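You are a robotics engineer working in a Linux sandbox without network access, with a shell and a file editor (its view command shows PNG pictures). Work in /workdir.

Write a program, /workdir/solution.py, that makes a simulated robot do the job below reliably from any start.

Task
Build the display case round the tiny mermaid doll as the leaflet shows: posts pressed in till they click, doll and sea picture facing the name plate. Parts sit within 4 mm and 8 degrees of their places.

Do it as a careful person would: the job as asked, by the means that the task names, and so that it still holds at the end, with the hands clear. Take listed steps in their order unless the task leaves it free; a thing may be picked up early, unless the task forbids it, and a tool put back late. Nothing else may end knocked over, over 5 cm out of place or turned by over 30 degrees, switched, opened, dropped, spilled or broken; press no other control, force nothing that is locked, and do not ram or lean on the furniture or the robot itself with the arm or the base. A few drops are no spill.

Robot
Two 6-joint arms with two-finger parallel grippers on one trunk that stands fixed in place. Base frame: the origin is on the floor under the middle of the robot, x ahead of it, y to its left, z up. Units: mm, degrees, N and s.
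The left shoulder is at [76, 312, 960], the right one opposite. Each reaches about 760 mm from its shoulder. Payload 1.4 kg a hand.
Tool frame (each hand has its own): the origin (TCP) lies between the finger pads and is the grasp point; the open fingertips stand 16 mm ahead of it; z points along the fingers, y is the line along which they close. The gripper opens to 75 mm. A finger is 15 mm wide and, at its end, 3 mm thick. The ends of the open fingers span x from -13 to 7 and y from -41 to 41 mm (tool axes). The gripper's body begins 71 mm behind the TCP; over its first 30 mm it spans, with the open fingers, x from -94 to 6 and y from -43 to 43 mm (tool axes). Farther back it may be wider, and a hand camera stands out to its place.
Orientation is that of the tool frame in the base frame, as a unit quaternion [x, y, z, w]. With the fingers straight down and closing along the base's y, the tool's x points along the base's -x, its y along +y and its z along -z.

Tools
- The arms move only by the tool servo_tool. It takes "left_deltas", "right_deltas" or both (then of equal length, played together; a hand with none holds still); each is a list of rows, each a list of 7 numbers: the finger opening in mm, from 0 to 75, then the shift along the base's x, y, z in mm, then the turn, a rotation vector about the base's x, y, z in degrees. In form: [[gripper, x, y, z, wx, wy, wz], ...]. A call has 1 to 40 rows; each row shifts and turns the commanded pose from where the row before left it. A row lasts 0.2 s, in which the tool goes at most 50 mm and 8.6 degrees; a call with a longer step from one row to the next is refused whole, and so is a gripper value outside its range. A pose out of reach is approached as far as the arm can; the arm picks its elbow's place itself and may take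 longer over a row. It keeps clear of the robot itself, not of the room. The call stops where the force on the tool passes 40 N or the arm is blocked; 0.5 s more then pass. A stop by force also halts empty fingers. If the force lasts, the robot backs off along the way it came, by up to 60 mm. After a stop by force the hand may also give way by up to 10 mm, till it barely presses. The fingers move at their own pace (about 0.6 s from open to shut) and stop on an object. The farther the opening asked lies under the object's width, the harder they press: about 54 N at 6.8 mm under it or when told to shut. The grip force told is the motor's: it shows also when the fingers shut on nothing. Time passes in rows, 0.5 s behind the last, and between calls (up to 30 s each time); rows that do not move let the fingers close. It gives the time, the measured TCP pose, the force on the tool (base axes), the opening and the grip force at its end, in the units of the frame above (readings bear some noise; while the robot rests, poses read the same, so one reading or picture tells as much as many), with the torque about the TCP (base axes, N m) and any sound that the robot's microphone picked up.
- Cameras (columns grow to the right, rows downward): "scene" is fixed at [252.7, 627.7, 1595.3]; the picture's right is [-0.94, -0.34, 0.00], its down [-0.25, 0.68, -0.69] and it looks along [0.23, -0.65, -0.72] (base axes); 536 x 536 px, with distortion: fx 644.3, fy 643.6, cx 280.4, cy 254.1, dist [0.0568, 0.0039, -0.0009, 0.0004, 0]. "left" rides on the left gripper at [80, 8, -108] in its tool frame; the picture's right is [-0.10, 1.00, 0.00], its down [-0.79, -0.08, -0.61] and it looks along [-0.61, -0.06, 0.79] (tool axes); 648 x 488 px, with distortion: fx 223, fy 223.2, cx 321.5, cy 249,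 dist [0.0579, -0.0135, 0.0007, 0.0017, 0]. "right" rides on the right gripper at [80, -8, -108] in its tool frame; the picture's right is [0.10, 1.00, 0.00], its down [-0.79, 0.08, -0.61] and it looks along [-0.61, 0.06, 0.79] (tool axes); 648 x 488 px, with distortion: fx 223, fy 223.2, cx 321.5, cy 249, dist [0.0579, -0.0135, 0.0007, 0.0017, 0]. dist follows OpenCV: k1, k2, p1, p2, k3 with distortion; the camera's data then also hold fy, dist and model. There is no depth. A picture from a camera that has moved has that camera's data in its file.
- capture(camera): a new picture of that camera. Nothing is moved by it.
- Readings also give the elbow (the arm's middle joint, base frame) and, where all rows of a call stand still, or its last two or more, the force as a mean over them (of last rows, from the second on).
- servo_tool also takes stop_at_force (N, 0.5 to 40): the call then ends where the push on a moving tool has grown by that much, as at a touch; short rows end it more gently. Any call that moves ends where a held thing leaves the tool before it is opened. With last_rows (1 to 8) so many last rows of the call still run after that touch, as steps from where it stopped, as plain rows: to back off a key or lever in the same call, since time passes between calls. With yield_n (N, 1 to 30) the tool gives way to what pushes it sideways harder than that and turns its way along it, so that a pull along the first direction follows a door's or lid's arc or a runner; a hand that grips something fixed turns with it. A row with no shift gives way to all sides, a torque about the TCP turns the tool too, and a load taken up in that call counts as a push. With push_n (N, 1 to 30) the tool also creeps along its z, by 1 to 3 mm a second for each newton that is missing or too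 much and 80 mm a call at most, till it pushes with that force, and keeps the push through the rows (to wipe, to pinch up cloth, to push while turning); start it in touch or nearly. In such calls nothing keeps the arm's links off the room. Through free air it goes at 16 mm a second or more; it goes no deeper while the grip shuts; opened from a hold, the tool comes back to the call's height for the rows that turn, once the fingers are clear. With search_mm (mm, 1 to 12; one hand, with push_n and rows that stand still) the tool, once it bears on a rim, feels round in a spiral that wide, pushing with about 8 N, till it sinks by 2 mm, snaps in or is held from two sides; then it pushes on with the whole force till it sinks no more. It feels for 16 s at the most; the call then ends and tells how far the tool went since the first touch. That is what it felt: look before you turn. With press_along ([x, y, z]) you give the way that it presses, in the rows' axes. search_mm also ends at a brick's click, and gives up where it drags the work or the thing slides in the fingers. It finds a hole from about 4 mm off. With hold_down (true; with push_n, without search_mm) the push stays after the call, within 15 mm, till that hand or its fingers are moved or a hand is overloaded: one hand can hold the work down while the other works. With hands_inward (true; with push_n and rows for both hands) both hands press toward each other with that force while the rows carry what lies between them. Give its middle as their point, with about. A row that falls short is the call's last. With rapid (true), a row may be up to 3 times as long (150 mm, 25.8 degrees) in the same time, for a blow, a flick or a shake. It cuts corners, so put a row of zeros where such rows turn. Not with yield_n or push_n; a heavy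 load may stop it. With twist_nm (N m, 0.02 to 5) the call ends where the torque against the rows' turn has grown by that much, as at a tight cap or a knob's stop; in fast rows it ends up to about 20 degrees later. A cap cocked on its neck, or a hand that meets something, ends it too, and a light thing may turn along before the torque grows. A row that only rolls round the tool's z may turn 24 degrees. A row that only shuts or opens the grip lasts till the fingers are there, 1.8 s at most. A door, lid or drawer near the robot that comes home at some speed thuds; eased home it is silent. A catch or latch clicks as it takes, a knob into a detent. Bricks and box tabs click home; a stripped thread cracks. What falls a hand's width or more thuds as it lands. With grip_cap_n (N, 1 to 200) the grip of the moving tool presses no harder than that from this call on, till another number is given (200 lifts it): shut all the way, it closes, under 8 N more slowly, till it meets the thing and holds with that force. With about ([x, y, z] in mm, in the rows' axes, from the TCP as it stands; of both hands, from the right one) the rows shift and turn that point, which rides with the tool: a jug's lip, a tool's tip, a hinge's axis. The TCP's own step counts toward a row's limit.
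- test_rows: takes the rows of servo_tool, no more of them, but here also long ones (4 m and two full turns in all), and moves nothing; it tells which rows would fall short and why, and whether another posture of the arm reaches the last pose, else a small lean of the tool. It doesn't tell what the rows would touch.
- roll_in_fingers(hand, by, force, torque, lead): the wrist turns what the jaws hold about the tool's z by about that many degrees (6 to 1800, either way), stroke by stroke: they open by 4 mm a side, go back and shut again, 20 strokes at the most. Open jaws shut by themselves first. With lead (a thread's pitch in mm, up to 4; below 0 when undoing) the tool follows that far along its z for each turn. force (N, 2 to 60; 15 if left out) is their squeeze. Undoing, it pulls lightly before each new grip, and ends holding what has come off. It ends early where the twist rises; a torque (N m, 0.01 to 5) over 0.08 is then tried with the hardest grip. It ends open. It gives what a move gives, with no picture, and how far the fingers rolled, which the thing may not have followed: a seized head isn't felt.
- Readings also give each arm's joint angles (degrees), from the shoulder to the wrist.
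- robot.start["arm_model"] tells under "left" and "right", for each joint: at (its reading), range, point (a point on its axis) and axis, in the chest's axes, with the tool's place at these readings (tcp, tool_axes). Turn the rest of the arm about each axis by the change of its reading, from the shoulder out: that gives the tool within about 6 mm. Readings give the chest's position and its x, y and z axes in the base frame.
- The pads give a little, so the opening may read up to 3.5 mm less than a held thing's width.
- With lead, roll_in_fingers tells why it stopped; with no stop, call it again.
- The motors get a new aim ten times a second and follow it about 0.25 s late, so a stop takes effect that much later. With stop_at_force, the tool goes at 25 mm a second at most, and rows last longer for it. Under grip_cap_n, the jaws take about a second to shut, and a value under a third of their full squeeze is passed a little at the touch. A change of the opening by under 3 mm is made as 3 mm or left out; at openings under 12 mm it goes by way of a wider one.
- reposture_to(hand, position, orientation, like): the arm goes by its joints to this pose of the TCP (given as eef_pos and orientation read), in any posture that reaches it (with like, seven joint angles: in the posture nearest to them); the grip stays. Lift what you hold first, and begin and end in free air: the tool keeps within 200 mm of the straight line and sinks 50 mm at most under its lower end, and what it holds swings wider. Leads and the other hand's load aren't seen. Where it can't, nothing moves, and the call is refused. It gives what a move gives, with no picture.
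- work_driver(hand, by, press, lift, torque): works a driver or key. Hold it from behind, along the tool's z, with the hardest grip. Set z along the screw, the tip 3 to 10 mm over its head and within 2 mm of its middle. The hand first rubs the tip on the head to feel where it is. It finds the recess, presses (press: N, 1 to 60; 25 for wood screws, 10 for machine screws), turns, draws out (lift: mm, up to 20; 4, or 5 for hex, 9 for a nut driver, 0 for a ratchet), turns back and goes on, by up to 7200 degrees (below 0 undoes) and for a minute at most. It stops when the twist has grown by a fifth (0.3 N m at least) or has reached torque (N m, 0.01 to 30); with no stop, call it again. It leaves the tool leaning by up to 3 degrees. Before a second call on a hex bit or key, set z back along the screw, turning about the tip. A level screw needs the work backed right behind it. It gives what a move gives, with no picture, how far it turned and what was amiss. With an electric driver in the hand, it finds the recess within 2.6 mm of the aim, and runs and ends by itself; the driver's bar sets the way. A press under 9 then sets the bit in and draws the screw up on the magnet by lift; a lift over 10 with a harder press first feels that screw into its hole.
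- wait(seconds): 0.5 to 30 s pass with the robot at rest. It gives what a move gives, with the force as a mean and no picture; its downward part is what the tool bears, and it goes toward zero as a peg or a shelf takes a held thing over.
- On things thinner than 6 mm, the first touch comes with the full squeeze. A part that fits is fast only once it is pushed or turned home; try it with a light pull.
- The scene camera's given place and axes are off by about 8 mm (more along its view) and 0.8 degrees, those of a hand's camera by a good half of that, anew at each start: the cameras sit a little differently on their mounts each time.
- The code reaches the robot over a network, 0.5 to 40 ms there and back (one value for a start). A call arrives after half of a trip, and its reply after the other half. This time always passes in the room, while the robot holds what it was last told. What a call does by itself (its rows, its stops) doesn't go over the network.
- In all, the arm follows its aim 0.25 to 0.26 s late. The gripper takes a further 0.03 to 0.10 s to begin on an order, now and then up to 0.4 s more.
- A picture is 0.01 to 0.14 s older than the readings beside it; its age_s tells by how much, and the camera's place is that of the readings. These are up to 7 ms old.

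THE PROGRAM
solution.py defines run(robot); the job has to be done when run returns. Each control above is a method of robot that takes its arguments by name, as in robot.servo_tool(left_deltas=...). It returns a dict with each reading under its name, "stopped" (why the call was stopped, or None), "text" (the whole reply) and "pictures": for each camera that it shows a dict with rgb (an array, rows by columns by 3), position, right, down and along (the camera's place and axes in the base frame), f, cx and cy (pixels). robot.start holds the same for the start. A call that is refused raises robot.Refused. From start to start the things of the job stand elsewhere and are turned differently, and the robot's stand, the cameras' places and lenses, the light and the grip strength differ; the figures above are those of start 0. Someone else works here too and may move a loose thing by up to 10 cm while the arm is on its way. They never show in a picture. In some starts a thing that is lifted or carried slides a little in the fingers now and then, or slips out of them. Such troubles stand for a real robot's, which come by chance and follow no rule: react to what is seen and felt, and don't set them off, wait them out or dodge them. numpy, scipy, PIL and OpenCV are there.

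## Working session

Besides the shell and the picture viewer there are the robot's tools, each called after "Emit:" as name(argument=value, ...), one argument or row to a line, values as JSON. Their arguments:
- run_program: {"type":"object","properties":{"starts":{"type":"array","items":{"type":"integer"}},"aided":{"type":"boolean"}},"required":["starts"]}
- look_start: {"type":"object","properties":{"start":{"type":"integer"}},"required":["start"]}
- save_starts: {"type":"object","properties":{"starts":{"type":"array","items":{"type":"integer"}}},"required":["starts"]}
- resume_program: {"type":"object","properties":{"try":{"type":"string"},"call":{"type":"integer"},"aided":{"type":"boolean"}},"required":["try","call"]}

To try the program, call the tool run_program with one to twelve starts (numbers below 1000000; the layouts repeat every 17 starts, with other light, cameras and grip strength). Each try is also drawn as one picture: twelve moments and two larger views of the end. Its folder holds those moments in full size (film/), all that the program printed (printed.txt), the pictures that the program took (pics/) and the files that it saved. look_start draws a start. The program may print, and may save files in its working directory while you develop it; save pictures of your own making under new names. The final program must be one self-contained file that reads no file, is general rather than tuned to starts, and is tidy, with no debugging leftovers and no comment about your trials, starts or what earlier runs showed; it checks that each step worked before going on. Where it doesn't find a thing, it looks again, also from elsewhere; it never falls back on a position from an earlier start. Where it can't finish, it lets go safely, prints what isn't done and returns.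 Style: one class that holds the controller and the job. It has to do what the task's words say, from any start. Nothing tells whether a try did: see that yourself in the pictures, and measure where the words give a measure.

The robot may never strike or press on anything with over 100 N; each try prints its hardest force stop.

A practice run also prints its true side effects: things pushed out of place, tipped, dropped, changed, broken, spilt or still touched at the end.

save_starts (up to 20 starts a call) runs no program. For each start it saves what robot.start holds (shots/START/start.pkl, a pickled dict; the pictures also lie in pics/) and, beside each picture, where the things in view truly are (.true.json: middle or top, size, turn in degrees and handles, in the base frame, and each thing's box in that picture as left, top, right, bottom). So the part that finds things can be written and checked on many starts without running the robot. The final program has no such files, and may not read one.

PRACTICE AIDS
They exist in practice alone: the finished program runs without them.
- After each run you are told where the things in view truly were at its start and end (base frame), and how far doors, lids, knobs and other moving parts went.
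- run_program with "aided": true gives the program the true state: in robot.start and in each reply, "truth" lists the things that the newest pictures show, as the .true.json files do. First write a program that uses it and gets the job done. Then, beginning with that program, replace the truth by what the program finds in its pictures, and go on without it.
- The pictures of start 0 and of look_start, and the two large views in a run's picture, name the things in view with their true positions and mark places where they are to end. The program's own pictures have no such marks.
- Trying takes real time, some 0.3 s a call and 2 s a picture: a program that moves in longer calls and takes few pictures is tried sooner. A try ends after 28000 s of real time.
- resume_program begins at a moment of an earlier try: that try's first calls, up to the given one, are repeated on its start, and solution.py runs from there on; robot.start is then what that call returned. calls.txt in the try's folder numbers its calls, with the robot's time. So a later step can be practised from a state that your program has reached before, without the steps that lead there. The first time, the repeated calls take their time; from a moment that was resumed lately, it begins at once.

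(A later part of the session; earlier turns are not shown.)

```bash
cd /workdir && ls && wc -l src/*.py && cat src/a_head.py
```

```text
__pycache__
ba.py
cal017.pkl
cal27.pkl
cal30.pkl
cams.pkl
clean.sh
dev.py
dfit.py
dl.py
e.py
ed.py
fing.py
geom.pkl
k0.py
kin.py
lg.sh
lib.py
mk.sh
mk2.sh
o1.txt
o2.txt
ov.py
p1.py
p2.py
p3.py
pics
rp.py
runs
shots
sm.py
solution.py
src
src_v1
src_v2
src_v3
src_v4
start0
t1.py
t10.py
t11.py
t12.py
t13.py
t14.py
t15.py
t16.py
t17.py
t18.py
t19.py
t2.py
t20.py
t21.py
t22.py
t23.py
t24.py
t25.py
t26.py
t27.py
t28.py
t29.py
t3.py
t30.py
t31.py
t32.py
t33.py
t34.py
t35.py
t4.py
t5.py
t6.py
t7.py
t8.py
t9.py
v
vis.py
vw.py
   678 src/a_head.py
   281 src/b_track.py
   105 src/c_move.py
   163 src/d_plan.py
   106 src/dev_base.py
    34 src/dev_e1.py
     6 src/dev_e2.py
    13 src/dev_e3.py
   211 src/e_find.py
   288 src/f_job.py
  1885 total
"""Builds the display case round the mermaid doll, in the leaflet's order.

The hand cameras track the edges of the known parts. One Kalman filter holds where the parts are
(on the table, in their holders or in a hand) and how each arm and camera differs from its readings.
Lengths are in mm, angles in degrees and poses are 4 x 4 matrices.
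"""
import re
from itertools import cycle, product
from types import SimpleNamespace as Record

import cv2
import numpy as np
from scipy.ndimage import gaussian_filter1d
from scipy.spatial.distance import cdist
from scipy.spatial.transform import Rotation

UP = np.array([0.0, 0.0, 1.0])
TABLE = 730.0
LEVEL = np.array([1, 1, 0, 0, 0, 1])  # the parts of a shift and turn that stay in the table's plane

# The arm's six moving joints: limits, half the width of their friction band, and the band's middle.
JOINT_LOW = np.array([-148.0, -88, 14, -88, 2, -118])
JOINT_HIGH = np.array([173.0, 118, 175, 88, 178, 118])
FRICTION = np.array([0.3, 1.3, 0.85, 0.85, 0.72, 0.55])
DROOP = np.array([0.0, 0.1, 0.1, 0.1, 0.0, 0.0])
BACKLASH = np.array([0.15, 0.04, 0.0, 0.0, 0.0, 0.04])
STIFFNESS = np.array([1.4, 1.4, 1.4, 0.175, 0.175, 0.175])  # N m for a degree
LEVER = np.array([8.0, 6.0, 5.0, 4.0, 4.0, 2.5])  # about how far the hand goes for a degree
UPPER_ARM, FOREARM, WRIST, HAND = 264.0, np.array([-60.0, 0, 245]), 73.95, np.array([44.0, 0, 166.35])

# Boxes round the robot's own trunk: the beam, the shoulders on it and the mast.
TRUNK = np.array([[(-110, -400, 0), (160, 400, 860)], [(-110, -400, 860), (120, 400, 990)], [(-75, -35, 990), (0, 35, 1700)]])

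# Layout of an arm's errors in the filter, with their usual sizes.
OFFSET, MOUNT, SAG, RISE, PLAY = slice(0, 6), slice(6, 12), slice(12, 15), 15, slice(16, 22)
PLAY_SPREAD = np.array([0.1, 0.06, 0.08, 0.08, 0.11, 0.06])
ARM_SPREAD = np.r_[0.8, 1.0, 0.9, 2.8, 1.6, 3.0, 4, 4, 5, [0.4] * 3, 0.04, 0.15, 0.3, 4, PLAY_SPREAD]
USUAL_SAG = np.array([0.04, 0.3, 0.85])

# A finger's outline as its hand's camera sees it (tool axes; y is counted from the pad).
FINGER = np.array([[6.9, 21.2, -45.4], [6.6, 7.5, -12.0], [6.4, 2.7, 15.65],
                   [5.2, 0.4, 16.4], [-6.3, -0.3, 13.7], [-47.2, 2.1, -31.9]])

# The kit. A thing's origin is in the middle of its underside and its front looks along its -y.
PLINTH_TOP, HOLE_PITCH, RECESS_DEPTH = 22.0, 50.0, 6.0
POST_LENGTH, TENON, LID_RIM = 126.0, 11.0, 6.0
PANE_WIDTH, PANE_HEIGHT = 91.0, 113.0
CASE_TOP = PLINTH_TOP + POST_LENGTH - TENON

# The doll above its foot, as ellipsoids: colour, middle, radii and rotation vector.
DOLL = [
    ("skin", 0, 0.6, 84.2, 9.5, 9.9, 12.9, 0, 0, 0),
    ("hair", 0, 3.4, 86.6, 11.4, 10.6, 11.3, 0, 0, 0),
    ("hair", 0, 7.1, 72.6, 11.1, 5.6, 15.8, 0, 0, 0),
    ("pink", 0, 0.1, 58.7, 8.3, 8.5, 15.9, 0, 0, 0),
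    ("skin", 11.8, -1, 62, 2.8, 2.8, 7.9, -13, -26, 3),
    ("skin", 9.4, -7, 53.8, 8.3, 2.8, 2.8, 1, -19, 41),
    ("teal", 0, -0.2, 45.5, 10.5, 10.3, 12.5, 0, 0, 0),
    ("teal", 0, -1.7, 38.5, 10.3, 10.2, 17.9, 2, 0, 0),
    ("purple", 6.9, -2, 18.4, 8.1, 4.9, 3.9, -83, 21, 19),
]

# Colours as log brightness, red over blue and green over both, each less the table's: usual values and spreads.
COLOURS = {
    "walnut": ((-1.1, 0.2, -0.05), (0.45, 0.28, 0.07)),
    "bright": ((0.0, -0.1, 0.0), (0.5, 0.8, 0.3)),
    "beech": ((-0.25, -0.02, 0.05), (0.2, 0.2, 0.03)),
    "gold": ((-0.7, 0.55, 0.19), (0.55, 0.28, 0.09)),
    "velvet": ((-1.0, -0.95, -0.17), (0.35, 0.25, 0.09)),
    "blue": ((-0.6, -1.0, 0.04), (0.4, 0.42, 0.13)),
    "not blue": ((0.0, 0.0, 0.0), (2.0, 0.45, 0.3)),
    "sea": ((-0.55, -1.2, 0.1), (0.4, 0.35, 0.08)),
    "plain": ((-0.7, -0.66, -0.09), (0.45, 0.2, 0.06)),
    "teal": ((-0.65, -1.0, 0.21), (0.45, 0.42, 0.14)),
    "pink": ((-0.4, -0.02, -0.2), (0.45, 0.16, 0.07)),
    "hair": ((0.0, -0.39, -0.09), (0.5, 0.12, 0.05)),
    "skin": ((-0.2, -0.02, -0.045), (0.45, 0.14, 0.04)),
    "purple": ((-0.65, -0.4, -0.38), (0.45, 0.28, 0.17)),
}


# ---------------------------------------------------------------- geometry

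def frame(turn=np.eye(3), place=(0, 0, 0)):
    pose = np.eye(4)
    pose[:3, :3], pose[:3, 3] = turn, place
    return pose


def shift(x=0.0, y=0.0, z=0.0):
    return frame(place=(x, y, z))


def spin(x=0.0, y=0.0, z=0.0):
    return frame(cv2.Rodrigues(np.radians([x, y, z]))[0])


def hinge(axis, angles):
    """Turns about one axis, for an array of angles."""
    poses = np.zeros(np.shape(angles) + (4, 4))
    i, j = (axis + 1) % 3, (axis + 2) % 3
    poses[..., axis, axis] = poses[..., 3, 3] = 1
    poses[..., i, i] = poses[..., j, j] = np.cos(np.radians(angles))
    poses[..., j, i] = np.sin(np.radians(angles))
    poses[..., i, j] = -poses[..., j, i]
    return poses


def twist(step):
    """The pose that is shifted by step[:3] and turned by the rotation vector step[3:]."""
    return frame(cv2.Rodrigues(np.radians(step[3:6]))[0], step[:3])


def untwist(pose):
    return np.r_[pose[:3, 3], Rotation.from_matrix(pose[:3, :3]).as_rotvec(degrees=True)]


def inv(pose):
    return frame(pose[:3, :3].T, -pose[:3, :3].T @ pose[:3, 3])


def adjoint(pose):
    """Maps a small twist of a frame in its own axes to the same motion in the axes that its pose is given in."""
    turn = pose[:3, :3]
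    return np.block([[turn, np.radians(np.cross(pose[:3, 3], turn.T).T)], [0 * turn, turn]])


def carry(pose, points):
    return np.asarray(points, float) @ pose[:3, :3].T + pose[:3, 3]


def carry_by_each(poses, points):
    return points @ poses[:, :3, :3].transpose(0, 2, 1) + poses[:, None, :3, 3]


def gap(start, end):
    """Shift and turn from one pose to another, in the axes that both are given in."""
    return untwist(frame(end[:3, :3] @ start[:3, :3].T, end[:3, 3] - start[:3, 3]))


def stepped(pose, step):
    """The pose after a shift and a turn about its own origin, in the axes that it is given in."""
    return frame(twist(step)[:3, :3] @ pose[:3, :3], pose[:3, 3] + step[:3])


def close(pose, other):
    """Whether two poses are within a centimetre and a few degrees of each other."""
    return norm(gap(pose, other) * (1, 1, 1, 2, 2, 2)) < 12


def raised(poses, heights):
    poses = poses.copy()
    poses[..., 2, 3] += heights
    return poses


def heading(pose):
    return np.degrees(np.arctan2(pose[..., 1, 0], pose[..., 0, 0]))


def wrap(angle, period=360):
    return (angle + period / 2) % period - period / 2


def norm(vectors):
    return np.linalg.norm(vectors, axis=-1)


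def grid(*axes):
    return np.stack(np.meshgrid(*axes, indexing="ij"), -1).reshape(-1, len(axes))


def span(reach, step):
    return np.arange(-int(reach / step), int(reach / step) + 1) * float(step)


def hand_pose(place, azimuth, lean):
    """Fingers leaning from straight down toward the azimuth, closing level, the camera trailing."""
    return shift(*place) @ spin(z=azimuth) @ spin(y=180 - lean)


# ---------------------------------------------------------------- kinematics (side: left -1, right 1)

def chain(side, joints):
    """The tool's pose and the places of shoulder, elbow and the two wrist joints (for one posture or many)."""
    angles = np.transpose(joints)
    pose = shift(60, -300 * side, 960) @ hinge(2, side * angles[0]) @ shift(20)
    places = [pose[..., :3, 3]]
    for angle, link in zip(angles[1:4], ((0, 0, UPPER_ARM), FOREARM, (0, 0, WRIST))):
        pose = pose @ hinge(1, angle) @ shift(*link)
        places.append(pose[..., :3, 3])
    return pose @ hinge(0, side * (angles[4] - 90)) @ hinge(2, side * angles[5]) @ shift(*HAND), np.array(places)


def solve(side, pose):
    """Joint angles for a tool pose (or many); beyond reach the elbow's angle goes on falling below its limit."""
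    x, y, z = np.moveaxis((pose @ np.r_[-HAND, 1])[..., :3] - [60, -300 * side, 960], -1, 0)
    azimuth = np.degrees(np.arctan2(y, x))
    local = hinge(2, -azimuth) @ pose
    pitch = np.arctan2(local[..., 0, 2], local[..., 2, 2])
    pitch = pitch + 2 * np.pi * (pitch < -np.pi / 2)
    yaw = np.degrees(np.arcsin(np.clip(-local[..., 1, 2], -1, 1)))
    roll = heading(hinge(0, -yaw) @ hinge(1, -np.degrees(pitch)) @ local)
    out, rise = np.hypot(x, y) - 20 - WRIST * np.sin(pitch), z - WRIST * np.cos(pitch)
    forearm = norm(FOREARM)
    cosine = (out ** 2 + rise ** 2 - UPPER_ARM ** 2 - forearm ** 2) / (2 * UPPER_ARM * forearm)
    bend = np.arccos(np.clip(cosine, -1, 1)) - np.sqrt(2 * np.maximum(cosine - 1, 0))
    shoulder = np.arctan2(out, rise) - np.arctan2(forearm * np.sin(bend), UPPER_ARM + forearm * np.cos(bend))
    elbow = bend + np.arctan2(-FOREARM[0], FOREARM[2])
    return np.stack([side * azimuth, *np.degrees([shoulder, elbow, pitch - shoulder - elbow]), side * yaw + 90, side * roll], -1)


def joint_room(joints):
    """Degrees to the nearest joint limit; the stretched elbow counts as nearer than it is."""
    return np.minimum((joints - JOINT_LOW) * [1, 1, 0.5, 1, 1, 1], JOINT_HIGH - joints).min(-1)


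def between(start, end, pace):
    """Postures on a straight line in joint space, about so many mm apart, the start left out."""
    count = int(norm((end - start) * LEVER) / pace) + 1
    return np.linspace(start, end, count + 1)[1:]


def bending(side, joints):
    """How the links' weight loads the joints (N m), in one column for each kind of joint."""
    pose, (shoulder, elbow, pitch, wrist) = chain(side, joints)
    level = spin(z=side * joints[0])[:3, 1]
    masses = [(0.9, (shoulder + elbow) / 2), (1.0, (elbow + pitch) / 2), (0.4, (pitch + wrist) / 2),
              (1.0, wrist + pose[:3, :3] @ [10, 0, 60])]
    axes = [level, level, level, side * np.cross(level, wrist - pitch) / WRIST]
    loads = np.zeros((6, 3))
    for j, (place, axis, kind) in enumerate(zip((shoulder, elbow, pitch, wrist), axes, (0, 0, 1, 2))):
        moment = sum(mass * (middle - place) for mass, middle in masses[j:])
        loads[j + 1, kind] = -9.81e-3 * np.cross(moment, UP) @ axis
    return loads


def jacobian(side, joints, spot=np.eye(4)):
    """Shift and turn of a frame on the tool for a degree of each joint."""
    pose = chain(side, joints)[0] @ spot
    return np.array([gap(pose, moved @ spot) for moved in chain(side, joints + 0.01 * np.eye(6))[0]]).T / 0.01


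def yielding(ways, force):
    """How far the soft joints give under a force (a vector) at the frame which the Jacobian is for."""
    return np.degrees(force @ ways[:3]) / 1000 / STIFFNESS


# ---------------------------------------------------------------- shapes

def edge(start, end, face_a, face_b, spacing=4.0, dark=(0, 0, 0)):
    """Points on an edge. Each row: place, direction, the normals of its two faces, the way to its darker side."""
    start, end = np.asarray(start, float), np.asarray(end, float)
    length = norm(end - start)
    along = (end - start) / length
    inset = min(1.5, length / 4)
    places = start + np.linspace(inset, length - inset, max(2, int(length / spacing)))[:, None] * along
    return np.c_[places, np.tile(np.r_[along, face_a, face_b, dark], (len(places), 1))]


def sides(half_x, half_y):
    """For each side of a rectangle: its normal, its direction and its two ends."""
    half = np.array([half_x, half_y, 0])
    for out, along in (((1, 0, 0), (0, 1, 0)), ((0, 1, 0), (-1, 0, 0)), ((-1, 0, 0), (0, -1, 0)), ((0, -1, 0), (1, 0, 0))):
        out, along = np.array(out, float), np.array(along, float)
        yield out, along, (out - along) * half, (out + along) * half


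def box_edges(half_x, half_y, low, high, top=True, bottom=True, spacing=4.0):
    edges = []
    for out, along, a, b in sides(half_x, half_y):
        edges.append(edge(b + low * UP, b + high * UP, out, along, spacing))
        if top:
            edges.append(edge(a + high * UP, b + high * UP, out, UP, spacing))
        if bottom:
            edges.append(edge(a + low * UP, b + low * UP, out, out, spacing))
    return edges


def ring(radius, height, upright=False):
    """A round edge that shows from above or, if it is the foot of an upright wall, from outside."""
    angle = np.arange(28) * 2 * np.pi / 28
    out = np.c_[np.cos(angle), np.sin(angle), 0 * angle]
    face = out if upright else 0 * out + UP
    return np.c_[radius * out + height * UP, np.cross(UP, out), face, face, 0 * out]


def box_balls(low, high):
    """Balls (place and radius) that about fill a box."""
    radius = (high - low).min() / 2
    counts = np.ceil((high - low - 2 * radius) / max(1.5 * radius, 9)).astype(int) + 1
    places = grid(*[np.linspace(a + radius, b - radius, count) for a, b, count in zip(low, high, counts)])
    return np.c_[places, np.full(len(places), radius)]


def shape(edges, *boxes, clear=False, lumps=None):
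    """Edges to track, and boxes (half x, half y, low, high) that take up room and, unless clear, hide things."""
    boxes = [(np.array([-x, -y, low], float), np.array([x, y, high], float)) for x, y, low, high in boxes]
    return Record(edges=np.vstack(edges), clear=clear, lumps=lumps, boxes=boxes,
                  balls=np.vstack([box_balls(*box) for box in boxes] or [[]]))


def hand_balls(opening):
    """Balls in the tool frame that about fill fingers, body, wrist and camera."""
    balls = [(x, y, -92, 22) for x in (-72, -44, -16) for y in (-24, 0, 24)]
    balls += [(x, y, -77, 6) for x in (-88, 0) for y in range(-36, 37, 12)]
    balls += [(-44, 0, z, 42) for z in (-120, -166)] + [(x, 0, -124, 11) for x in (15, 30, 45, 60)] + [(82, 0, -119, 24)]
    for z in (14.5, 9, 2, -6, -15, -26, -39, -55):
        radius = np.interp(z, (-70, -45, -12, 16), (14, 10.6, 3.8, 1.5))
        back = np.interp(z, (-70, -32, 16), (-88, -48, -8))
        for x in np.linspace(7 - radius, back + radius, int((7 - back) / max(2 * radius, 5)) + 1):
            balls += [(x, way * (opening / 2 + radius), z, radius) for way in (-1, 1)]
    balls += [(6, way * (opening / 2 + 1), z, 1) for z in range(-70, -10, 9) for way in (-1, 1)]
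    return np.array(balls)


def box_distance(points, low, high):
    outside = np.maximum(low - points, points - high)
    return norm(np.maximum(outside, 0)) + np.minimum(outside.max(-1), 0)


def plinth_shape():
    edges = box_edges(67.9, 67.9, 0, PLINTH_TOP) + [ring(17.75, PLINTH_TOP)]
    for _, _, _, corner in sides(HOLE_PITCH, HOLE_PITCH):
< truncated lines 414-500 >
...colour, points, normals=(0, 0, 0)):
    """Points that show a colour, if they have a normal only toward that side."""
    points = np.asarray(points, float).reshape(-1, 3)
    return Record(colour=colour, points=points, normals=np.broadcast_to(normals, points.shape).astype(float))


def border(half_x, half_y, height):
    return np.vstack([np.linspace(a, b, 4, endpoint=False) for _, _, a, b in sides(half_x, half_y)]) + height * UP


def doll_probes():
    lumps, ways = SHAPES["doll"].lumps, Rotation.random(40, random_state=1).apply(UP)
    groups = [probes("teal", (0, -1, 38))]
    for colour in ("teal", "pink", "hair", "skin", "purple"):
        own = lumps.colours == colour
        points = (lumps.middles[own, None] + 0.9 * ways @ lumps.axes[own].transpose(0, 2, 1)).reshape(-1, 3)
        normals = (ways @ np.linalg.inv(lumps.axes[own])).reshape(-1, 3)
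        depths = norm(np.einsum("kij,nkj->nki", np.linalg.inv(lumps.axes), points[:, None] - lumps.middles))
        bare = (depths.min(1) > 0.89) & (depths[:, ~own].min(1) > 1) & ((colour != "skin") | (points[:, 2] < 86))
        groups.append(probes(colour, points[bare], (normals / norm(normals)[:, None])[bare]))
    return groups


# What tells each kind by its colours; the first point is the one that a search starts from.
PROBES = {
    "plinth": [probes("velvet", grid((0, -9, 9), (0, -9, 9), (17,))), probes("walnut", np.r_[border(61, 61, 22), border(30, 30, 22)]),
               probes("bright", border(81, 81, 10))],
    "lid": [probes("gold", grid((0, -4, 4), (0,), (32,))), probes("walnut", np.r_[border(59, 59, 14), border(35, 35, 14)]),
            probes("bright", border(77, 77, 7))],
    "block": [probes("bright", border(38, 47, 9))],
    "rack": [probes("beech", np.r_[[(0, 0, 20)], border(47, 78, 20)])],
    "post": [probes("walnut", np.r_[[(0, 0, 68)], grid((-7, 7), (-7, 7), (18, 68, 121))])],
    "pane": [],
    "backdrop": [probes("blue", grid((0, -20, 20, -39, 39), (0,), (95, 80, 107))),
                 probes("not blue", np.r_[grid((-54, 54), (0,), (65, 85, 105)), grid((-30, 0, 30), (0,), (125,))])],
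    "doll": doll_probes(),
}

# What tells the front of a thing that otherwise looks the same after these turns.
FRONTS = {
    "plinth": ((0, 90, 180, 270), [probes("gold", grid(span(24, 6), (-68.5,), (9, 13)), (0, -1, 0))]),
    "backdrop": ((0, 180), [probes(colour, grid(span(30, 15), (1.5 * way,), (85, 100)), (0, way, 0))
                            for colour, way in (("sea", -1), ("plain", 1))]),
}


# Where the hands look from, one after the other, till all is found: side, place, azimuth and lean.
OUTLOOKS = [(1, (330, -170, 1040), 10, 18), (-1, (330, 380, 1040), -25, 18), (1, (330, 40, 1040), 15, 18),
            (-1, (330, 190, 1040), -10, 18), (1, (330, -330, 1060), 25, 22), (-1, (300, 520, 1060), -20, 22),
            (1, (430, -120, 1060), 0, 30), (-1, (430, 280, 1060), 0, 30), (1, (260, -100, 1000), 10, 35),
            (-1, (240, 300, 1000), 10, 35), (1, (460, -300, 1020), 75, 30), (-1, (440, 500, 1020), -75, 30)]


def handling(top, depths, azimuths, best_lean, offsets=(0,), **facts):
    """Grips on a part, with their depths under its top and how much each is liked, and further facts about handling it."""
    depth, azimuth, lean, x = grid(depths, azimuths, np.arange(-50, 81, 5), offsets).T
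    grips = hinge(2, azimuth) @ hinge(1, 180 - lean)
    grips[:, 0, 3], grips[:, 2, 3] = x, top - depth
    likings = -abs(lean - best_lean) / 8 - abs(abs(x) - offsets[0]) / 8 - abs(depth - depths[0]) / 12
    return Record(grips=grips, depths=depth, likings=likings, **facts)


# opening: of the fingers beside it; widths: read while it is held; entry: the height over its place at which it first
# touches; turns: those that leave it looking the same; play: the usual shifts and turns from its place as it sits;
# slack: the shift, rise, tilt and turn up to which it counts as seated. The rack is held by its first pane.
HANDLING = {
    "post": handling(POST_LENGTH, (18,), (0, 90, 180, 270), 25, opening=34, widths=(14, 21), weight=0.3, entry=TENON,
                     turns=(0, 90, 180, 270), play=(0.25, 0.25, 0.2, 0.4, 0.4, 1.2), slack=(3, 3, 4, 6)),
    "pane": handling(PANE_HEIGHT, (15, 8, 22, 30, 38, 45), (0, 180), 30, (0, 8, -8, 16, -16, 22, -22), opening=20, widths=(0.7, 5), weight=0.3,
                     entry=CASE_TOP - PLINTH_TOP, turns=(0, 180), play=(0.5, 0.25, 0.1, 0.5, 0.1, 0.2), slack=(3.2, 3, 3, 4)),
    "doll": handling(97, (12,), np.arange(0, 360, 15), 20, opening=44, widths=(9, 32), weight=0.3, entry=RECESS_DEPTH,
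                     turns=(0,), play=(0.5, 0.5, 0.3, 0.3, 0.3, 3), slack=(2.5, 2.5, 4, 5)),
    "lid": handling(39, (8,), np.arange(0, 360, 15), 25, opening=44, widths=(12, 28), weight=1.6, entry=LID_RIM,
                    turns=(0, 90, 180, 270), play=(1.5, 1.5, 0.3, 0.2, 0.2, 1), slack=(3.2, 1.8, 1.5, 4)),
    "rack": handling(PANE_HEIGHT, (68, 56, 44), (0, 180), 30, (32, -32, 0), opening=20, widths=(0.7, 5), entry=20, turns=(0,)),
}
HANDLING["backdrop"] = Record(**{**vars(HANDLING["pane"]), "turns": (0,)})

# The leaflet's steps: the kind of part, and its place on the plinth.
STEPS = [
    ("left back post", "post", shift(-HOLE_PITCH, HOLE_PITCH, PLINTH_TOP - TENON)),
    ("right back post", "post", shift(HOLE_PITCH, HOLE_PITCH, PLINTH_TOP - TENON)),
    ("sea backdrop", "backdrop", shift(0, HOLE_PITCH, PLINTH_TOP)),
    ("doll", "doll", shift(0, 0, PLINTH_TOP - RECESS_DEPTH)),
    ("left front post", "post", shift(-HOLE_PITCH, -HOLE_PITCH, PLINTH_TOP - TENON)),
    ("right front post", "post", shift(HOLE_PITCH, -HOLE_PITCH, PLINTH_TOP - TENON)),
    ("left pane", "pane", shift(-HOLE_PITCH, 0, PLINTH_TOP) @ spin(z=90)),
    ("right pane", "pane", shift(HOLE_PITCH, 0, PLINTH_TOP) @ spin(z=90)),
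    ("front pane", "pane", shift(0, -HOLE_PITCH, PLINTH_TOP)),
    ("lid", "lid", shift(0, 0, CASE_TOP - LID_RIM)),
]


# ---------------------------------------------------------------- pictures

def picture(data):
    """A camera's picture with its lens, its reported pose and a copy in which dark and light edges weigh alike."""
    u, _, v = np.linalg.svd(np.array([data["right"], data["down"], data["along"]]).T)
    rgb = np.asarray(data["rgb"])
    return Record(rgb=rgb, told=frame(u @ v, data["position"]), size=np.array(rgb.shape[1::-1]),
                  focal=np.array([data["f"], data.get("fy", data["f"])]), middle=np.array([data["cx"], data["cy"]]),
                  dist=np.array(data.get("dist", np.zeros(5)), float), masked=np.zeros(rgb.shape[:2], np.uint8), maps={},
                  claimed=np.zeros(rgb.shape[:2], np.uint8),
                  soft=cv2.GaussianBlur(16 * np.sqrt(rgb.astype(np.float32) + 4), (0, 0), 0.5))


def project(pic, points):
    """Pixels of points that are given in the camera's axes."""
    depth = np.maximum(points[..., 2], 1e-3)
    x, y = np.clip(points[..., 0] / depth, -1.9, 1.9), np.clip(points[..., 1] / depth, -1.5, 1.5)
    k1, k2, p1, p2, k3 = pic.dist
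    r = x * x + y * y
    gain = 1 + r * (k1 + r * (k2 + r * k3))
    return np.stack([x * gain + 2 * p1 * x * y + p2 * (r + 2 * x * x),
                     y * gain + p1 * (r + 2 * y * y) + 2 * p2 * x * y], -1) * pic.focal + pic.middle


def in_view(pic, points):
    """Which points (camera axes) fall in the picture and not on the robot's own hand."""
    pixels = project(pic, points)
    inside = (points[..., 2] > 20) & (pixels > 3).all(-1) & (pixels < pic.size - 4).all(-1)
    cell = np.clip(pixels.round().astype(int), 0, pic.size - 1)
    return inside & (pic.masked[cell[..., 1], cell[..., 0]] == 0)


def blot(mask, pic, points):
    """Marks in a mask what the hull of points (camera axes) covers."""
    if (points[:, 2] > 5).any():
        cv2.fillConvexPoly(mask, cv2.convexHull(project(pic, points).round().astype(np.int32)), 1)


def sample(image, pixels):
    """The image's values between its pixels."""
    flat = pixels.reshape(-1, 2).astype(np.float32)
    grid = np.resize(flat, (len(flat) // 1000 + 1, 1000, 2))
    values = cv2.remap(image, grid[..., 0], grid[..., 1], cv2.INTER_CUBIC, borderMode=cv2.BORDER_REPLICATE)
    return values.reshape(-1, *image.shape[2:])[:len(flat)].reshape(pixels.shape[:-1] + image.shape[2:])


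def behind(eye, points, boxes, pad):
    """Which points lie behind one of the boxes as seen from the eye (all in the boxes' axes)."""
    rays = points - eye
    rays[np.abs(rays) < 1e-9] = 1e-9
    hidden = np.zeros(len(points), bool)
    for low, high in boxes:
        a, b = (low - pad - eye) / rays, (high + pad - eye) / rays
        enter, leave = np.minimum(a, b).max(1), np.maximum(a, b).min(1)
        hidden |= (enter < leave) & (enter < 1) & (leave > 0)
    return hidden


def edge_peaks(pic, pose, edges, reach, tinted=False):
    """Looks across edge points, so many pixels either way and in half pixels.

    Gives how they move across with a twist of the thing, and the places and strengths of the picture's edges.
    """
    pixels = project(pic, carry(pose, edges[:, :3]))
    along = project(pic, carry(pose, edges[:, :3] + edges[:, 3:6])) - pixels
    along /= norm(along)[:, None] + 1e-9
    across = along[:, ::-1] * [1, -1]
    dark = ((project(pic, carry(pose, edges[:, :3] + edges[:, 12:15])) - pixels) * across).sum(1).round(3)
    slope = ((project(pic, carry_by_each(pose @ NUDGES, edges[:, :3])) - pixels) * across).sum(2).T / 0.01
    steps = span(reach + 1, 0.5)
    line = pixels[:, None] + steps[:, None] * across[:, None]
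    profile = sum(sample(pic.soft, line + k * along[:, None]) for k in (-1, 0, 1)) / 3
    rise = profile[:, 2:] - profile[:, :-2]
    strength = norm(rise)
    if tinted:  # the pane draws the colour behind it toward a pale teal
        teal = profile[..., 1] - profile[..., 0]
        toward = (teal[:, 2:] - teal[:, :-2]) * np.sign(dark[:, None] * (22 - teal[:, 1:-1]))
        strength = np.clip(3.5 * toward, 0, 1.3 * strength)
    a, b, c = strength[:, :-2], strength[:, 1:-1], strength[:, 2:]
    peak = (b >= a) & (b > c) & (tinted | (rise.sum(2)[:, 1:-1] * dark[:, None] <= 0))
    return slope, steps[2:-2] + peak * 0.25 * (a - c) / np.minimum(a - 2 * b + c, -1e-6), peak * b


def trust(strengths):
    return np.clip((strengths - 3) / 8, 0, 1)


def best_alignment(ways, places, strengths, random):
    """The mix of ways (columns, of unit spread) that brings most points onto edges, sought from many starts."""
    rows, middle = np.arange(len(ways)), places.shape[1] // 2

    def read(table, mixes):
        return table[rows, np.clip((2 * mixes @ ways.T + middle + 0.5).astype(int), 0, 2 * middle)]

    def ranked(mixes, density):
        merit = read(np.minimum(density, 1), mixes).sum(1) - 2 * (mixes ** 2).sum(1)
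        return mixes[np.argsort(-merit)]

    mixes = random.normal(size=(1200, ways.shape[1])) * random.uniform(0.4, 1.6, (1200, 1))
    for blur, count in ((2, 40), (1.2, 24), (0.7, 12)):
        density, moment = (5 * blur * gaussian_filter1d(trust(strengths) * each, 2 * blur, mode="constant") for each in (1, places))
        mixes = np.r_[ranked(mixes, density - 0.4 * gaussian_filter1d(density, 10))[:count], 0 * mixes[:1]]
        for _ in range(3):
            weighted = ways.T * read(density / (density + 0.3), mixes)[:, None] / (2 * blur) ** 2
            pull = weighted @ read(moment / (density + 1e-6), mixes)[..., None]
            mixes = np.linalg.solve(weighted @ ways + np.eye(ways.shape[1]), pull)[..., 0]
    return ranked(mixes, density)[0]


def edge_score(pic, poses, edges):
    """For each of several poses (thing in camera axes), the mean contrast (0 to 1) across the edges that face the camera."""
    points = carry_by_each(poses, edges[:, :3])
    pixels = project(pic, points)
    along = project(pic, carry_by_each(poses, edges[:, :3] + edges[:, 3:6])) - pixels
    across = along[..., ::-1] * [1, -1] / (norm(along)[..., None] + 1e-9)
    contrast = norm(sample(pic.soft, pixels + 1.2 * across) - sample(pic.soft, pixels - 1.2 * across))
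    facing = np.maximum(turned_to(poses, points, edges[:, 6:9]), turned_to(poses, points, edges[:, 9:12])) >= 0
    return (np.minimum(contrast / 25, 1) * in_view(pic, points) * facing).sum(1) / (facing.sum(1) + 1)


def turned_to(poses, points, normals):
    """The cosine between normals (in the thing's axes) and the way from their points (in its axes) to the camera."""
    return -(normals @ poses[:, :3, :3].transpose(0, 2, 1) * points).sum(-1) / norm(points)


def likeness(pic, colour, points):
    """How much the picture looks like a colour (0 to 1) at points in the camera's axes."""
    if not pic.maps:
        logs = np.log(pic.rgb.astype(np.float32) + 6)
        tones = logs @ np.array([[1 / 3, 1, -0.5], [1 / 3, 0, 1], [1 / 3, -1, -0.5]], np.float32)
        bare = tones[pic.masked == 0]
        table = np.r_[bare[(bare[:, 1] > 0.33) & (bare[:, 0] > np.median(bare[:, 0]))], [(4.87, 0.46, 0.01)] * 3000]
        pic.maps["tones"] = cv2.GaussianBlur(tones, (0, 0), 0.6) - np.median(table, 0)
    if colour not in pic.maps:
        usual, spread = COLOURS[colour]
        pic.maps[colour] = 1 / (1 + (((pic.maps["tones"] - usual) / spread) ** 2).sum(2) ** 2 / 4)
    cell = np.clip(project(pic, points).round().astype(int), 0, pic.size - 1)
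    spoken_for = pic.claimed[cell[..., 1], cell[..., 0]] * (colour == "walnut")
    return pic.maps[colour][cell[..., 1], cell[..., 0]] * (1 - 0.65 * spoken_for)


def colour_score(pic, poses, groups):
    """For each of several poses (thing in camera axes), how well all groups of probes show their colours (0 to 1)."""
    score = np.ones(len(poses))
    for group in groups:
        points = carry_by_each(poses, group.points)
        weight = np.where(group.normals.any(1), np.clip(turned_to(poses, points, group.normals) - 0.2, 0, 1), 1)
        values = np.where(in_view(pic, points), likeness(pic, group.colour, points), 0.25)
        score *= ((weight * values).sum(1) + 0.15) / (weight.sum(1) + 0.3)
    return score ** (1 / len(groups))


def twists(steps):
    poses = np.tile(np.eye(4), (len(steps), 1, 1))
    poses[:, :3, :3], poses[:, :3, 3] = Rotation.from_rotvec(steps[:, 3:], degrees=True).as_matrix(), steps[:, :3]
    return poses


NUDGES = twists(0.01 * np.eye(6))


def hunt(score, poses, about, spread, random, rounds=(1, 0.7, 0.4, 0.2)):
    """Poses, the best scoring first. Round by round, the best are varied along and about a frame in the thing."""
    for shrink in rounds:
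        best = poses[np.argsort(-score(poses))[:40]]
        steps = random.normal(size=(len(best) * 20, 6)) * spread * shrink
        poses = np.r_[best, np.repeat(best, 20, 0) @ about @ twists(steps) @ inv(about)]
    return poses[np.argsort(-score(poses))]


def edges_in(pose, edges):
    """A thing's edges in the axes that its pose is given in."""
    return np.c_[carry(pose, edges[:, :3]), (edges[:, 3:].reshape(-1, 3) @ pose[:3, :3].T).reshape(-1, 12)]
```

```bash
cd /workdir && cat src/b_track.py
```

```text
class CaseBuilder:
    """The controller and the job."""

    def __init__(self, robot):
        self.robot = robot
        self.reading = robot.start
        self.cov = np.zeros((0, 0))
        self.clicked = False
        self.rack_home = np.eye(4)
        self.next_outlooks = cycle(OUTLOOKS)
        self.random = np.random.default_rng(1)
        self.arms = [self.new_arm("left", -1), self.new_arm("right", 1)]
        self.kit = {name: self.new_thing(name, name) for name in KIT}
        for name, kind, holder, pose in HELD:
            self.kit[name] = self.put(self.new_thing(name, kind), self.kit[holder], pose, HANDLING[kind].play)
        self.plinth = self.kit["plinth"]

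    # ------------------------------------------------------------ what is known

    def new_slot(self, spread):
        """Makes room in the filter for quantities with the given uncertainties."""
        slot = np.arange(len(spread)) + len(self.cov)
        self.cov = np.pad(self.cov, (0, len(spread)))
        self.cov[slot, slot] = np.square(spread)
        return slot

    def new_arm(self, name, side):
        arm = Record(name=name, side=side, slot=self.new_slot(ARM_SPREAD), errors=np.zeros(len(ARM_SPREAD)),
                     trail=np.zeros(6), opening=75.0, held=None, is_arm=True, missing=False, calibrated=False)
        arm.errors[SAG] = USUAL_SAG
        self.read_arm(arm)
        arm.aim = arm.home = arm.told
        arm.mount = inv(arm.told) @ picture(self.reading["pictures"][name]).told
        return arm

    def read_arm(self, arm):
        arm.joints = np.delete(self.reading[arm.name + "_joint angles"], 2)
        arm.loads = bending(arm.side, arm.joints)
        arm.told = frame(Rotation.from_quat(self.reading[arm.name + "_orientation"]).as_matrix(),
                         self.reading[arm.name + "_eef_pos"])
        arm.width = self.reading[arm.name + "_opening"]
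        arm.force = np.array(self.reading[arm.name + "_force"])

    def other(self, arm):
        return self.arms[arm is self.arms[0]]

    def new_thing(self, name, kind):
        return Record(name=name, kind=kind, shape=SHAPES[kind], slot=self.new_slot(np.zeros(6)), parent=None, pose=np.eye(4),
                      is_arm=False, missing=True, built=False, misses=0, tally=np.zeros((2, 2)), front_known=kind not in FRONTS)

    def put(self, thing, parent, pose, spread, about=np.eye(4), like=None):
        """Notes that a thing is at a pose in its parent (None: the room). It may share the error of a thing in that parent."""
        mapping = np.eye(len(self.cov))
        mapping[thing.slot] = adjoint(inv(self.where(parent) @ pose)) @ (self.ways(like or parent) - self.ways(parent))
        thing.parent, thing.pose, thing.missing = parent, pose, False
        self.cov = mapping @ self.cov @ mapping.T
        self.loosen(thing, spread, about)
        return thing

    def root(self, thing):
        """What stands on the table, or the arm, that carries a thing."""
        return thing if thing.is_arm or thing.parent is None else self.root(thing.parent)

    def contents(self, holder):
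        return [thing for thing in self.kit.values() if thing.parent is holder]

    def known(self):
        return [thing for thing in self.kit.values() if not self.root(thing).missing]

    def doubt(self, item, spread, about=np.eye(4)):
        """The covariance of a thing's moving by so much along and round the axes of a frame in it, or of an arm's joints."""
        cov, ways = np.zeros_like(self.cov), adjoint(about)
        cov[np.ix_(item.slot[:6], item.slot[:6])] = ways @ np.diag(np.square(spread) + 1e-6) @ ways.T
        return cov

    def loosen(self, thing, spread, about=np.eye(4)):
        self.cov = self.cov + self.doubt(thing, spread, about)

    def mishap(self, thing):
        """The covariance of what may happen to a thing unnoticed: a push, a slide in the fingers or a tilt in its slot."""
        if thing.parent is None:
            return self.doubt(thing, (5, 5, 0, 0, 0, 10 if thing.shape.lumps else 4))
        if thing.parent.is_arm:
            return self.doubt(thing, (3, 0.5, 4, 3, 6, 4) if thing.kind in KIT else (4, 0.2, 4, 0.3, 6, 0.5), inv(thing.pose))
        if thing.parent.kind == "rack":
            return self.doubt(thing, (0, 0, 0, 2.5, 0, 0), shift(z=7))
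        return self.doubt(thing, (1.5, 1.5, 3, 2.5, 2, 3)) * (thing.parent is self.plinth and not thing.built)

    def posture(self, arm, errors=None):
        """The arm's true joint angles."""
        errors = arm.errors if errors is None else errors
        return arm.joints + arm.trail + errors[OFFSET] + arm.loads @ errors[SAG] + errors[PLAY]

    def where(self, item, change=None):
        """The true pose of a thing or of an arm's tool, optionally after a change of the filter's state."""
        if item is None:
            return np.eye(4)
        if item.is_arm:
            errors = item.errors if change is None else item.errors + change[item.slot]
            return shift(z=errors[RISE]) @ chain(item.side, self.posture(item, errors))[0]
        pose = self.where(item.parent, change) @ item.pose
        return pose if change is None else pose @ twist(change[item.slot])

    def lens(self, arm, change=None):
        """The camera's true pose in the tool frame."""
        return arm.mount @ twist((arm.errors if change is None else arm.errors + change[arm.slot])[MOUNT])

    def camera(self, arm, change=None):
        return self.where(arm, change) @ self.lens(arm, change)

    def ways(self, item):
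        """How a thing, or an arm's tool, moves in the room with each quantity of the filter."""
        if item is None:
            return np.zeros((6, len(self.cov)))
        if item.is_arm:
            ways, joints = self.ways(None), adjoint(shift(*self.where(item)[:3, 3])) @ jacobian(item.side, self.posture(item))
            ways[:, item.slot] = np.c_[joints, np.zeros((6, 6)), joints @ item.loads, np.eye(6)[2], joints]
            return ways
        ways = self.ways(item.parent)
        ways[:, item.slot] = adjoint(self.where(item))
        return ways

    def camera_ways(self, arm):
        ways = self.ways(arm)
        ways[:, arm.slot[MOUNT]] = adjoint(self.camera(arm))
        return ways

    def accept(self, change, cov):
        self.cov = (cov + cov.T) / 2
        for arm in self.arms:
            arm.errors = arm.errors + change[arm.slot]
        for thing in self.kit.values():
            thing.pose = thing.pose @ twist(change[thing.slot])

    # ------------------------------------------------------------ tracking

    def snap(self, arm):
        """A picture from a hand's camera, with that hand masked."""
        pic = picture(self.robot.capture(camera=arm.name)["pictures"][arm.name])
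        pic.arm, pic.joints, pic.loads = arm, arm.joints, arm.loads
        arm.view = Record(**{**vars(pic), "rgb": None, "soft": None, "maps": None})
        self.mask_hand(pic)
        return pic

    def mask_hand(self, pic):
        back = inv(self.lens(pic.arm))
        body = [(x, y, z) for x in (-94, 12) for y in (-62, 0, 62) for z in (-66, -110)]
        finger = np.r_[FINGER, [[7, 30, -70], [-90, 30, -70], [-90, 0, -70], [7, 0, -70]]]
        pic.masked[:] = 0
        for points in [body] + [(finger + [0, pic.arm.width / 2, 0]) * [1, way, 1] for way in (-1, 1)]:
            blot(pic.masked, pic, carry(back, points))
        pic.masked[int(project(pic, carry(back, (12, 0, -90)))[1]):] = 1
        pic.masked[:] = cv2.dilate(pic.masked, np.ones((7, 7), np.uint8))

    def hand_boxes(self, arm):
        """Boxes in the tool frame that enclose fingers, body, wrist and camera."""
        boxes = [((-96, -48, -105), (10, 48, -68)), ((-90, -40, -290), (0, 40, -100)), ((0, -22, -135), (98, 22, -92))]
        for back, thick, low, high in ((-15, 6, 2, 17), (-33, 10, -16, 2), (-58, 19, -40, -16), (-88, 30, -70, -40)):
            near, far = arm.width / 2, arm.width / 2 + thick
            boxes += [((back, near, low), (8, far, high)), ((back, -far, low), (8, -near, high))]
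        return [(np.array(low, float), np.array(high, float)) for low, high in boxes]

    def unhidden(self, pic, camera, points, poses, own=None, through_panes=True):
        """Which points of the room the camera has in view."""
        seen = in_view(pic, carry(inv(camera), points))
        screens = [(poses[t.name], t.shape.boxes, -0.4 if t is own else 0.2 if own and (t is own.parent or t.parent is own) else 1.0)
                   for t in self.known() if not ((t.shape.clear and through_panes) or (t is own and t.shape.lumps))]
        screens.append((poses["other hand"], self.hand_boxes(self.other(pic.arm)), 2.0))
        for pose, boxes, pad in screens + [(np.eye(4), TRUNK[:1], 3.0)]:
            back = inv(pose)
            seen[seen] = ~behind(carry(back, camera[:3, 3]), carry(back, points[seen]), boxes, pad)
        return seen

    def poses(self, pic):
        return {**{thing.name: self.where(thing) for thing in self.known()}, "other hand": self.where(self.other(pic.arm))}

    def targets(self, pic, things):
        """For each of the things that shows in the picture: its edges in view and how its pose there follows the state."""
        camera, camera_ways, poses, targets = self.camera(pic.arm), self.camera_ways(pic.arm), self.poses(pic), []
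        for thing in things:
            edges, back = thing.shape.edges, inv(poses[thing.name])
            eye = carry(back, camera[:3, 3])
            sight = eye - edges[:, :3]
            cosines = np.array([(sight * edges[:, k:k + 3]).sum(1) for k in (6, 9)]) / norm(sight)
            facing = cosines.prod(0) < 0 if thing.shape.clear else cosines.max(0) > 0.03
            edges = edges[facing & (norm(sight) < 650)]
            if thing.shape.lumps:
                edges = outline(thing.shape.lumps, eye, edges)
            edges = edges[self.unhidden(pic, camera, carry(poses[thing.name], edges[:, :3]), poses, thing)]
            if len(edges) >= 12:
                targets.append(Record(thing=thing, edges=edges, tinted=thing.shape.clear, ways=adjoint(back) @ (self.ways(thing) - camera_ways),
                                      pose_of=lambda change, thing=thing: inv(self.camera(pic.arm, change)) @ self.where(thing, change)))
        return targets

    def scout(self, pic, targets, cov):
        """A first change of state that brings the targets' edges onto the picture's, from as far as the covariance allows."""
        unchanged = np.zeros(len(cov))
        values, vectors = np.linalg.eigh(cov)
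        root = vectors * np.sqrt(np.maximum(values, 0))
        every = 1 + sum(len(target.edges) for target in targets) // 500
        look = lambda reach: [edge_peaks(pic, target.pose_of(unchanged), target.edges[::every], reach, target.tinted) for target in targets]
        ways = np.vstack([slope @ target.ways for target, (slope, _, _) in zip(targets, look(0))]) @ root
        spread = np.percentile(norm(ways), 90)
        if spread < 0.6:
            return unchanged
        values, vectors = np.linalg.eigh(ways.T @ ways / len(ways))
        vectors = vectors[:, values > 0.01]
        _, places, strengths = map(np.vstack, zip(*look(min(3 * spread + 3, 30))))
        return root @ vectors @ best_alignment(ways @ vectors, places, strengths, self.random)

    def fit(self, pic, targets, prior, start=None):
        """Fits the state to the targets' edges. Gives its change, its covariance and the share of edge points in place."""
        change = self.scout(pic, targets, prior) if start is None else start
        owners = np.repeat(range(len(targets)), [len(target.edges) for target in targets])
        for reach in (2.5, 1.5):
            found = [edge_peaks(pic, target.pose_of(change), target.edges, reach, target.tinted) for target in targets]
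            slopes, places, strengths = map(np.vstack, zip(*found))
            slopes = np.vstack([slopes[owners == k] @ target.ways for k, target in enumerate(targets)])
            best = np.arange(len(slopes)), (np.sqrt(strengths) * np.exp(-0.5 * (places / (0.8 * reach)) ** 2)).argmax(1)
            miss, weight = places[best] + slopes @ change, trust(strengths[best])
            for scale in np.array([1, 0.6, 0.4, 0.4]) * reach:
                weighted = slopes.T * (weight / (1 + ((miss - slopes @ change) / scale) ** 2) ** 2)
                cov = np.linalg.solve(np.eye(len(prior)) + prior @ (weighted @ slopes), prior)
                change = cov @ (weighted @ miss)
        matched = (np.abs(miss - slopes @ change) < 0.8) * np.minimum(2 * weight, 1)
        return Record(change=change, cov=cov, prior=prior, share=matched.mean(),
                      shares=np.bincount(owners, matched) / np.bincount(owners))

    def fit_or_doubt(self, pic, targets, doubt):
        """Fits the state; where that goes badly, and clearly better with a further doubt, it gives the latter fit."""
        plain = self.fit(pic, targets, self.cov)
        if plain.share > 0.78 or not doubt.any():
            return plain
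        loose = self.fit(pic, targets, self.cov + doubt)
        needed = plain.share + 0.05 + 10 / sum(len(target.edges) for target in targets)
        return loose if loose.share > max(needed, 0.55) else plain

    def calibrate_camera(self, pic):
        """Finds where the camera sits from the outline of its own fingers."""
        arm, edges = pic.arm, finger_shape(pic.arm.width).edges
        pic.masked[:] = 0
        steps = grid(span(13, 1), span(13, 1), span(16, 2))
        arm.errors[MOUNT][:3] = steps[edge_score(pic, twists(np.c_[-steps, 0 * steps]) @ inv(arm.mount), edges[::2]).argmax()]
        fingers = Record(edges=edges, tinted=False, pose_of=lambda change: inv(self.lens(arm, change)),
                         ways=adjoint(inv(self.where(arm))) @ (self.ways(arm) - self.camera_ways(arm)))
        fit = self.fit(pic, [fingers], self.cov, np.zeros(len(self.cov)))
        if fit.share > 0.6:
            self.accept(fit.change, fit.cov)

    def track(self, pic, things=None):
        """Updates the state from a picture: from all that matches well together, then from each other thing by itself.

        Tallies in each thing the edge points that showed to this camera and those that matched.
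        """
        things, side = things or self.known(), int(pic.arm.side > 0)
        for thing in things:
            thing.tally[side] = 0
        targets = self.targets(pic, things)
        if not targets:
            return
        doubts = [self.mishap(root) / 4 for root in self.known() if root.parent is None and root.name in [self.root(t.thing).name for t in targets]]
        fit = self.fit_or_doubt(pic, targets, self.doubt(pic.arm, [0.35] * 6) + sum(doubts))
        good = [target for target, share in zip(targets, fit.shares) if share > 0.7]
        rest = [target.thing for target, share in zip(targets, fit.shares) if share <= 0.7]
        for target, share in zip(targets, fit.shares):
            target.thing.tally[side] = len(target.edges) * np.array([1, share])
        if good:
            fit = self.fit(pic, good, fit.prior, fit.change) if rest else fit
            self.accept(fit.change, fit.cov)
        for thing in rest:
            for target in self.targets(pic, [thing]):
                fit = self.fit_or_doubt(pic, [target], self.mishap(thing))
                thing.tally[side] = len(target.edges) * np.array([1, fit.share])
                if fit.share > 0.55:
                    self.accept(fit.change, fit.cov)

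    def match(self, thing, unseen=0.0, arm=None):
        """What share of the edges of a thing and its contents lay in place in an arm's last picture, or in the better of both."""
        tally = sum(member.tally for member in [thing] + self.contents(thing))
        tally = tally[[int(arm.side > 0)]] if arm else tally
        return max((matched / shown for shown, matched in tally if shown >= max(25, tally.max() / 4)), default=unseen)
```

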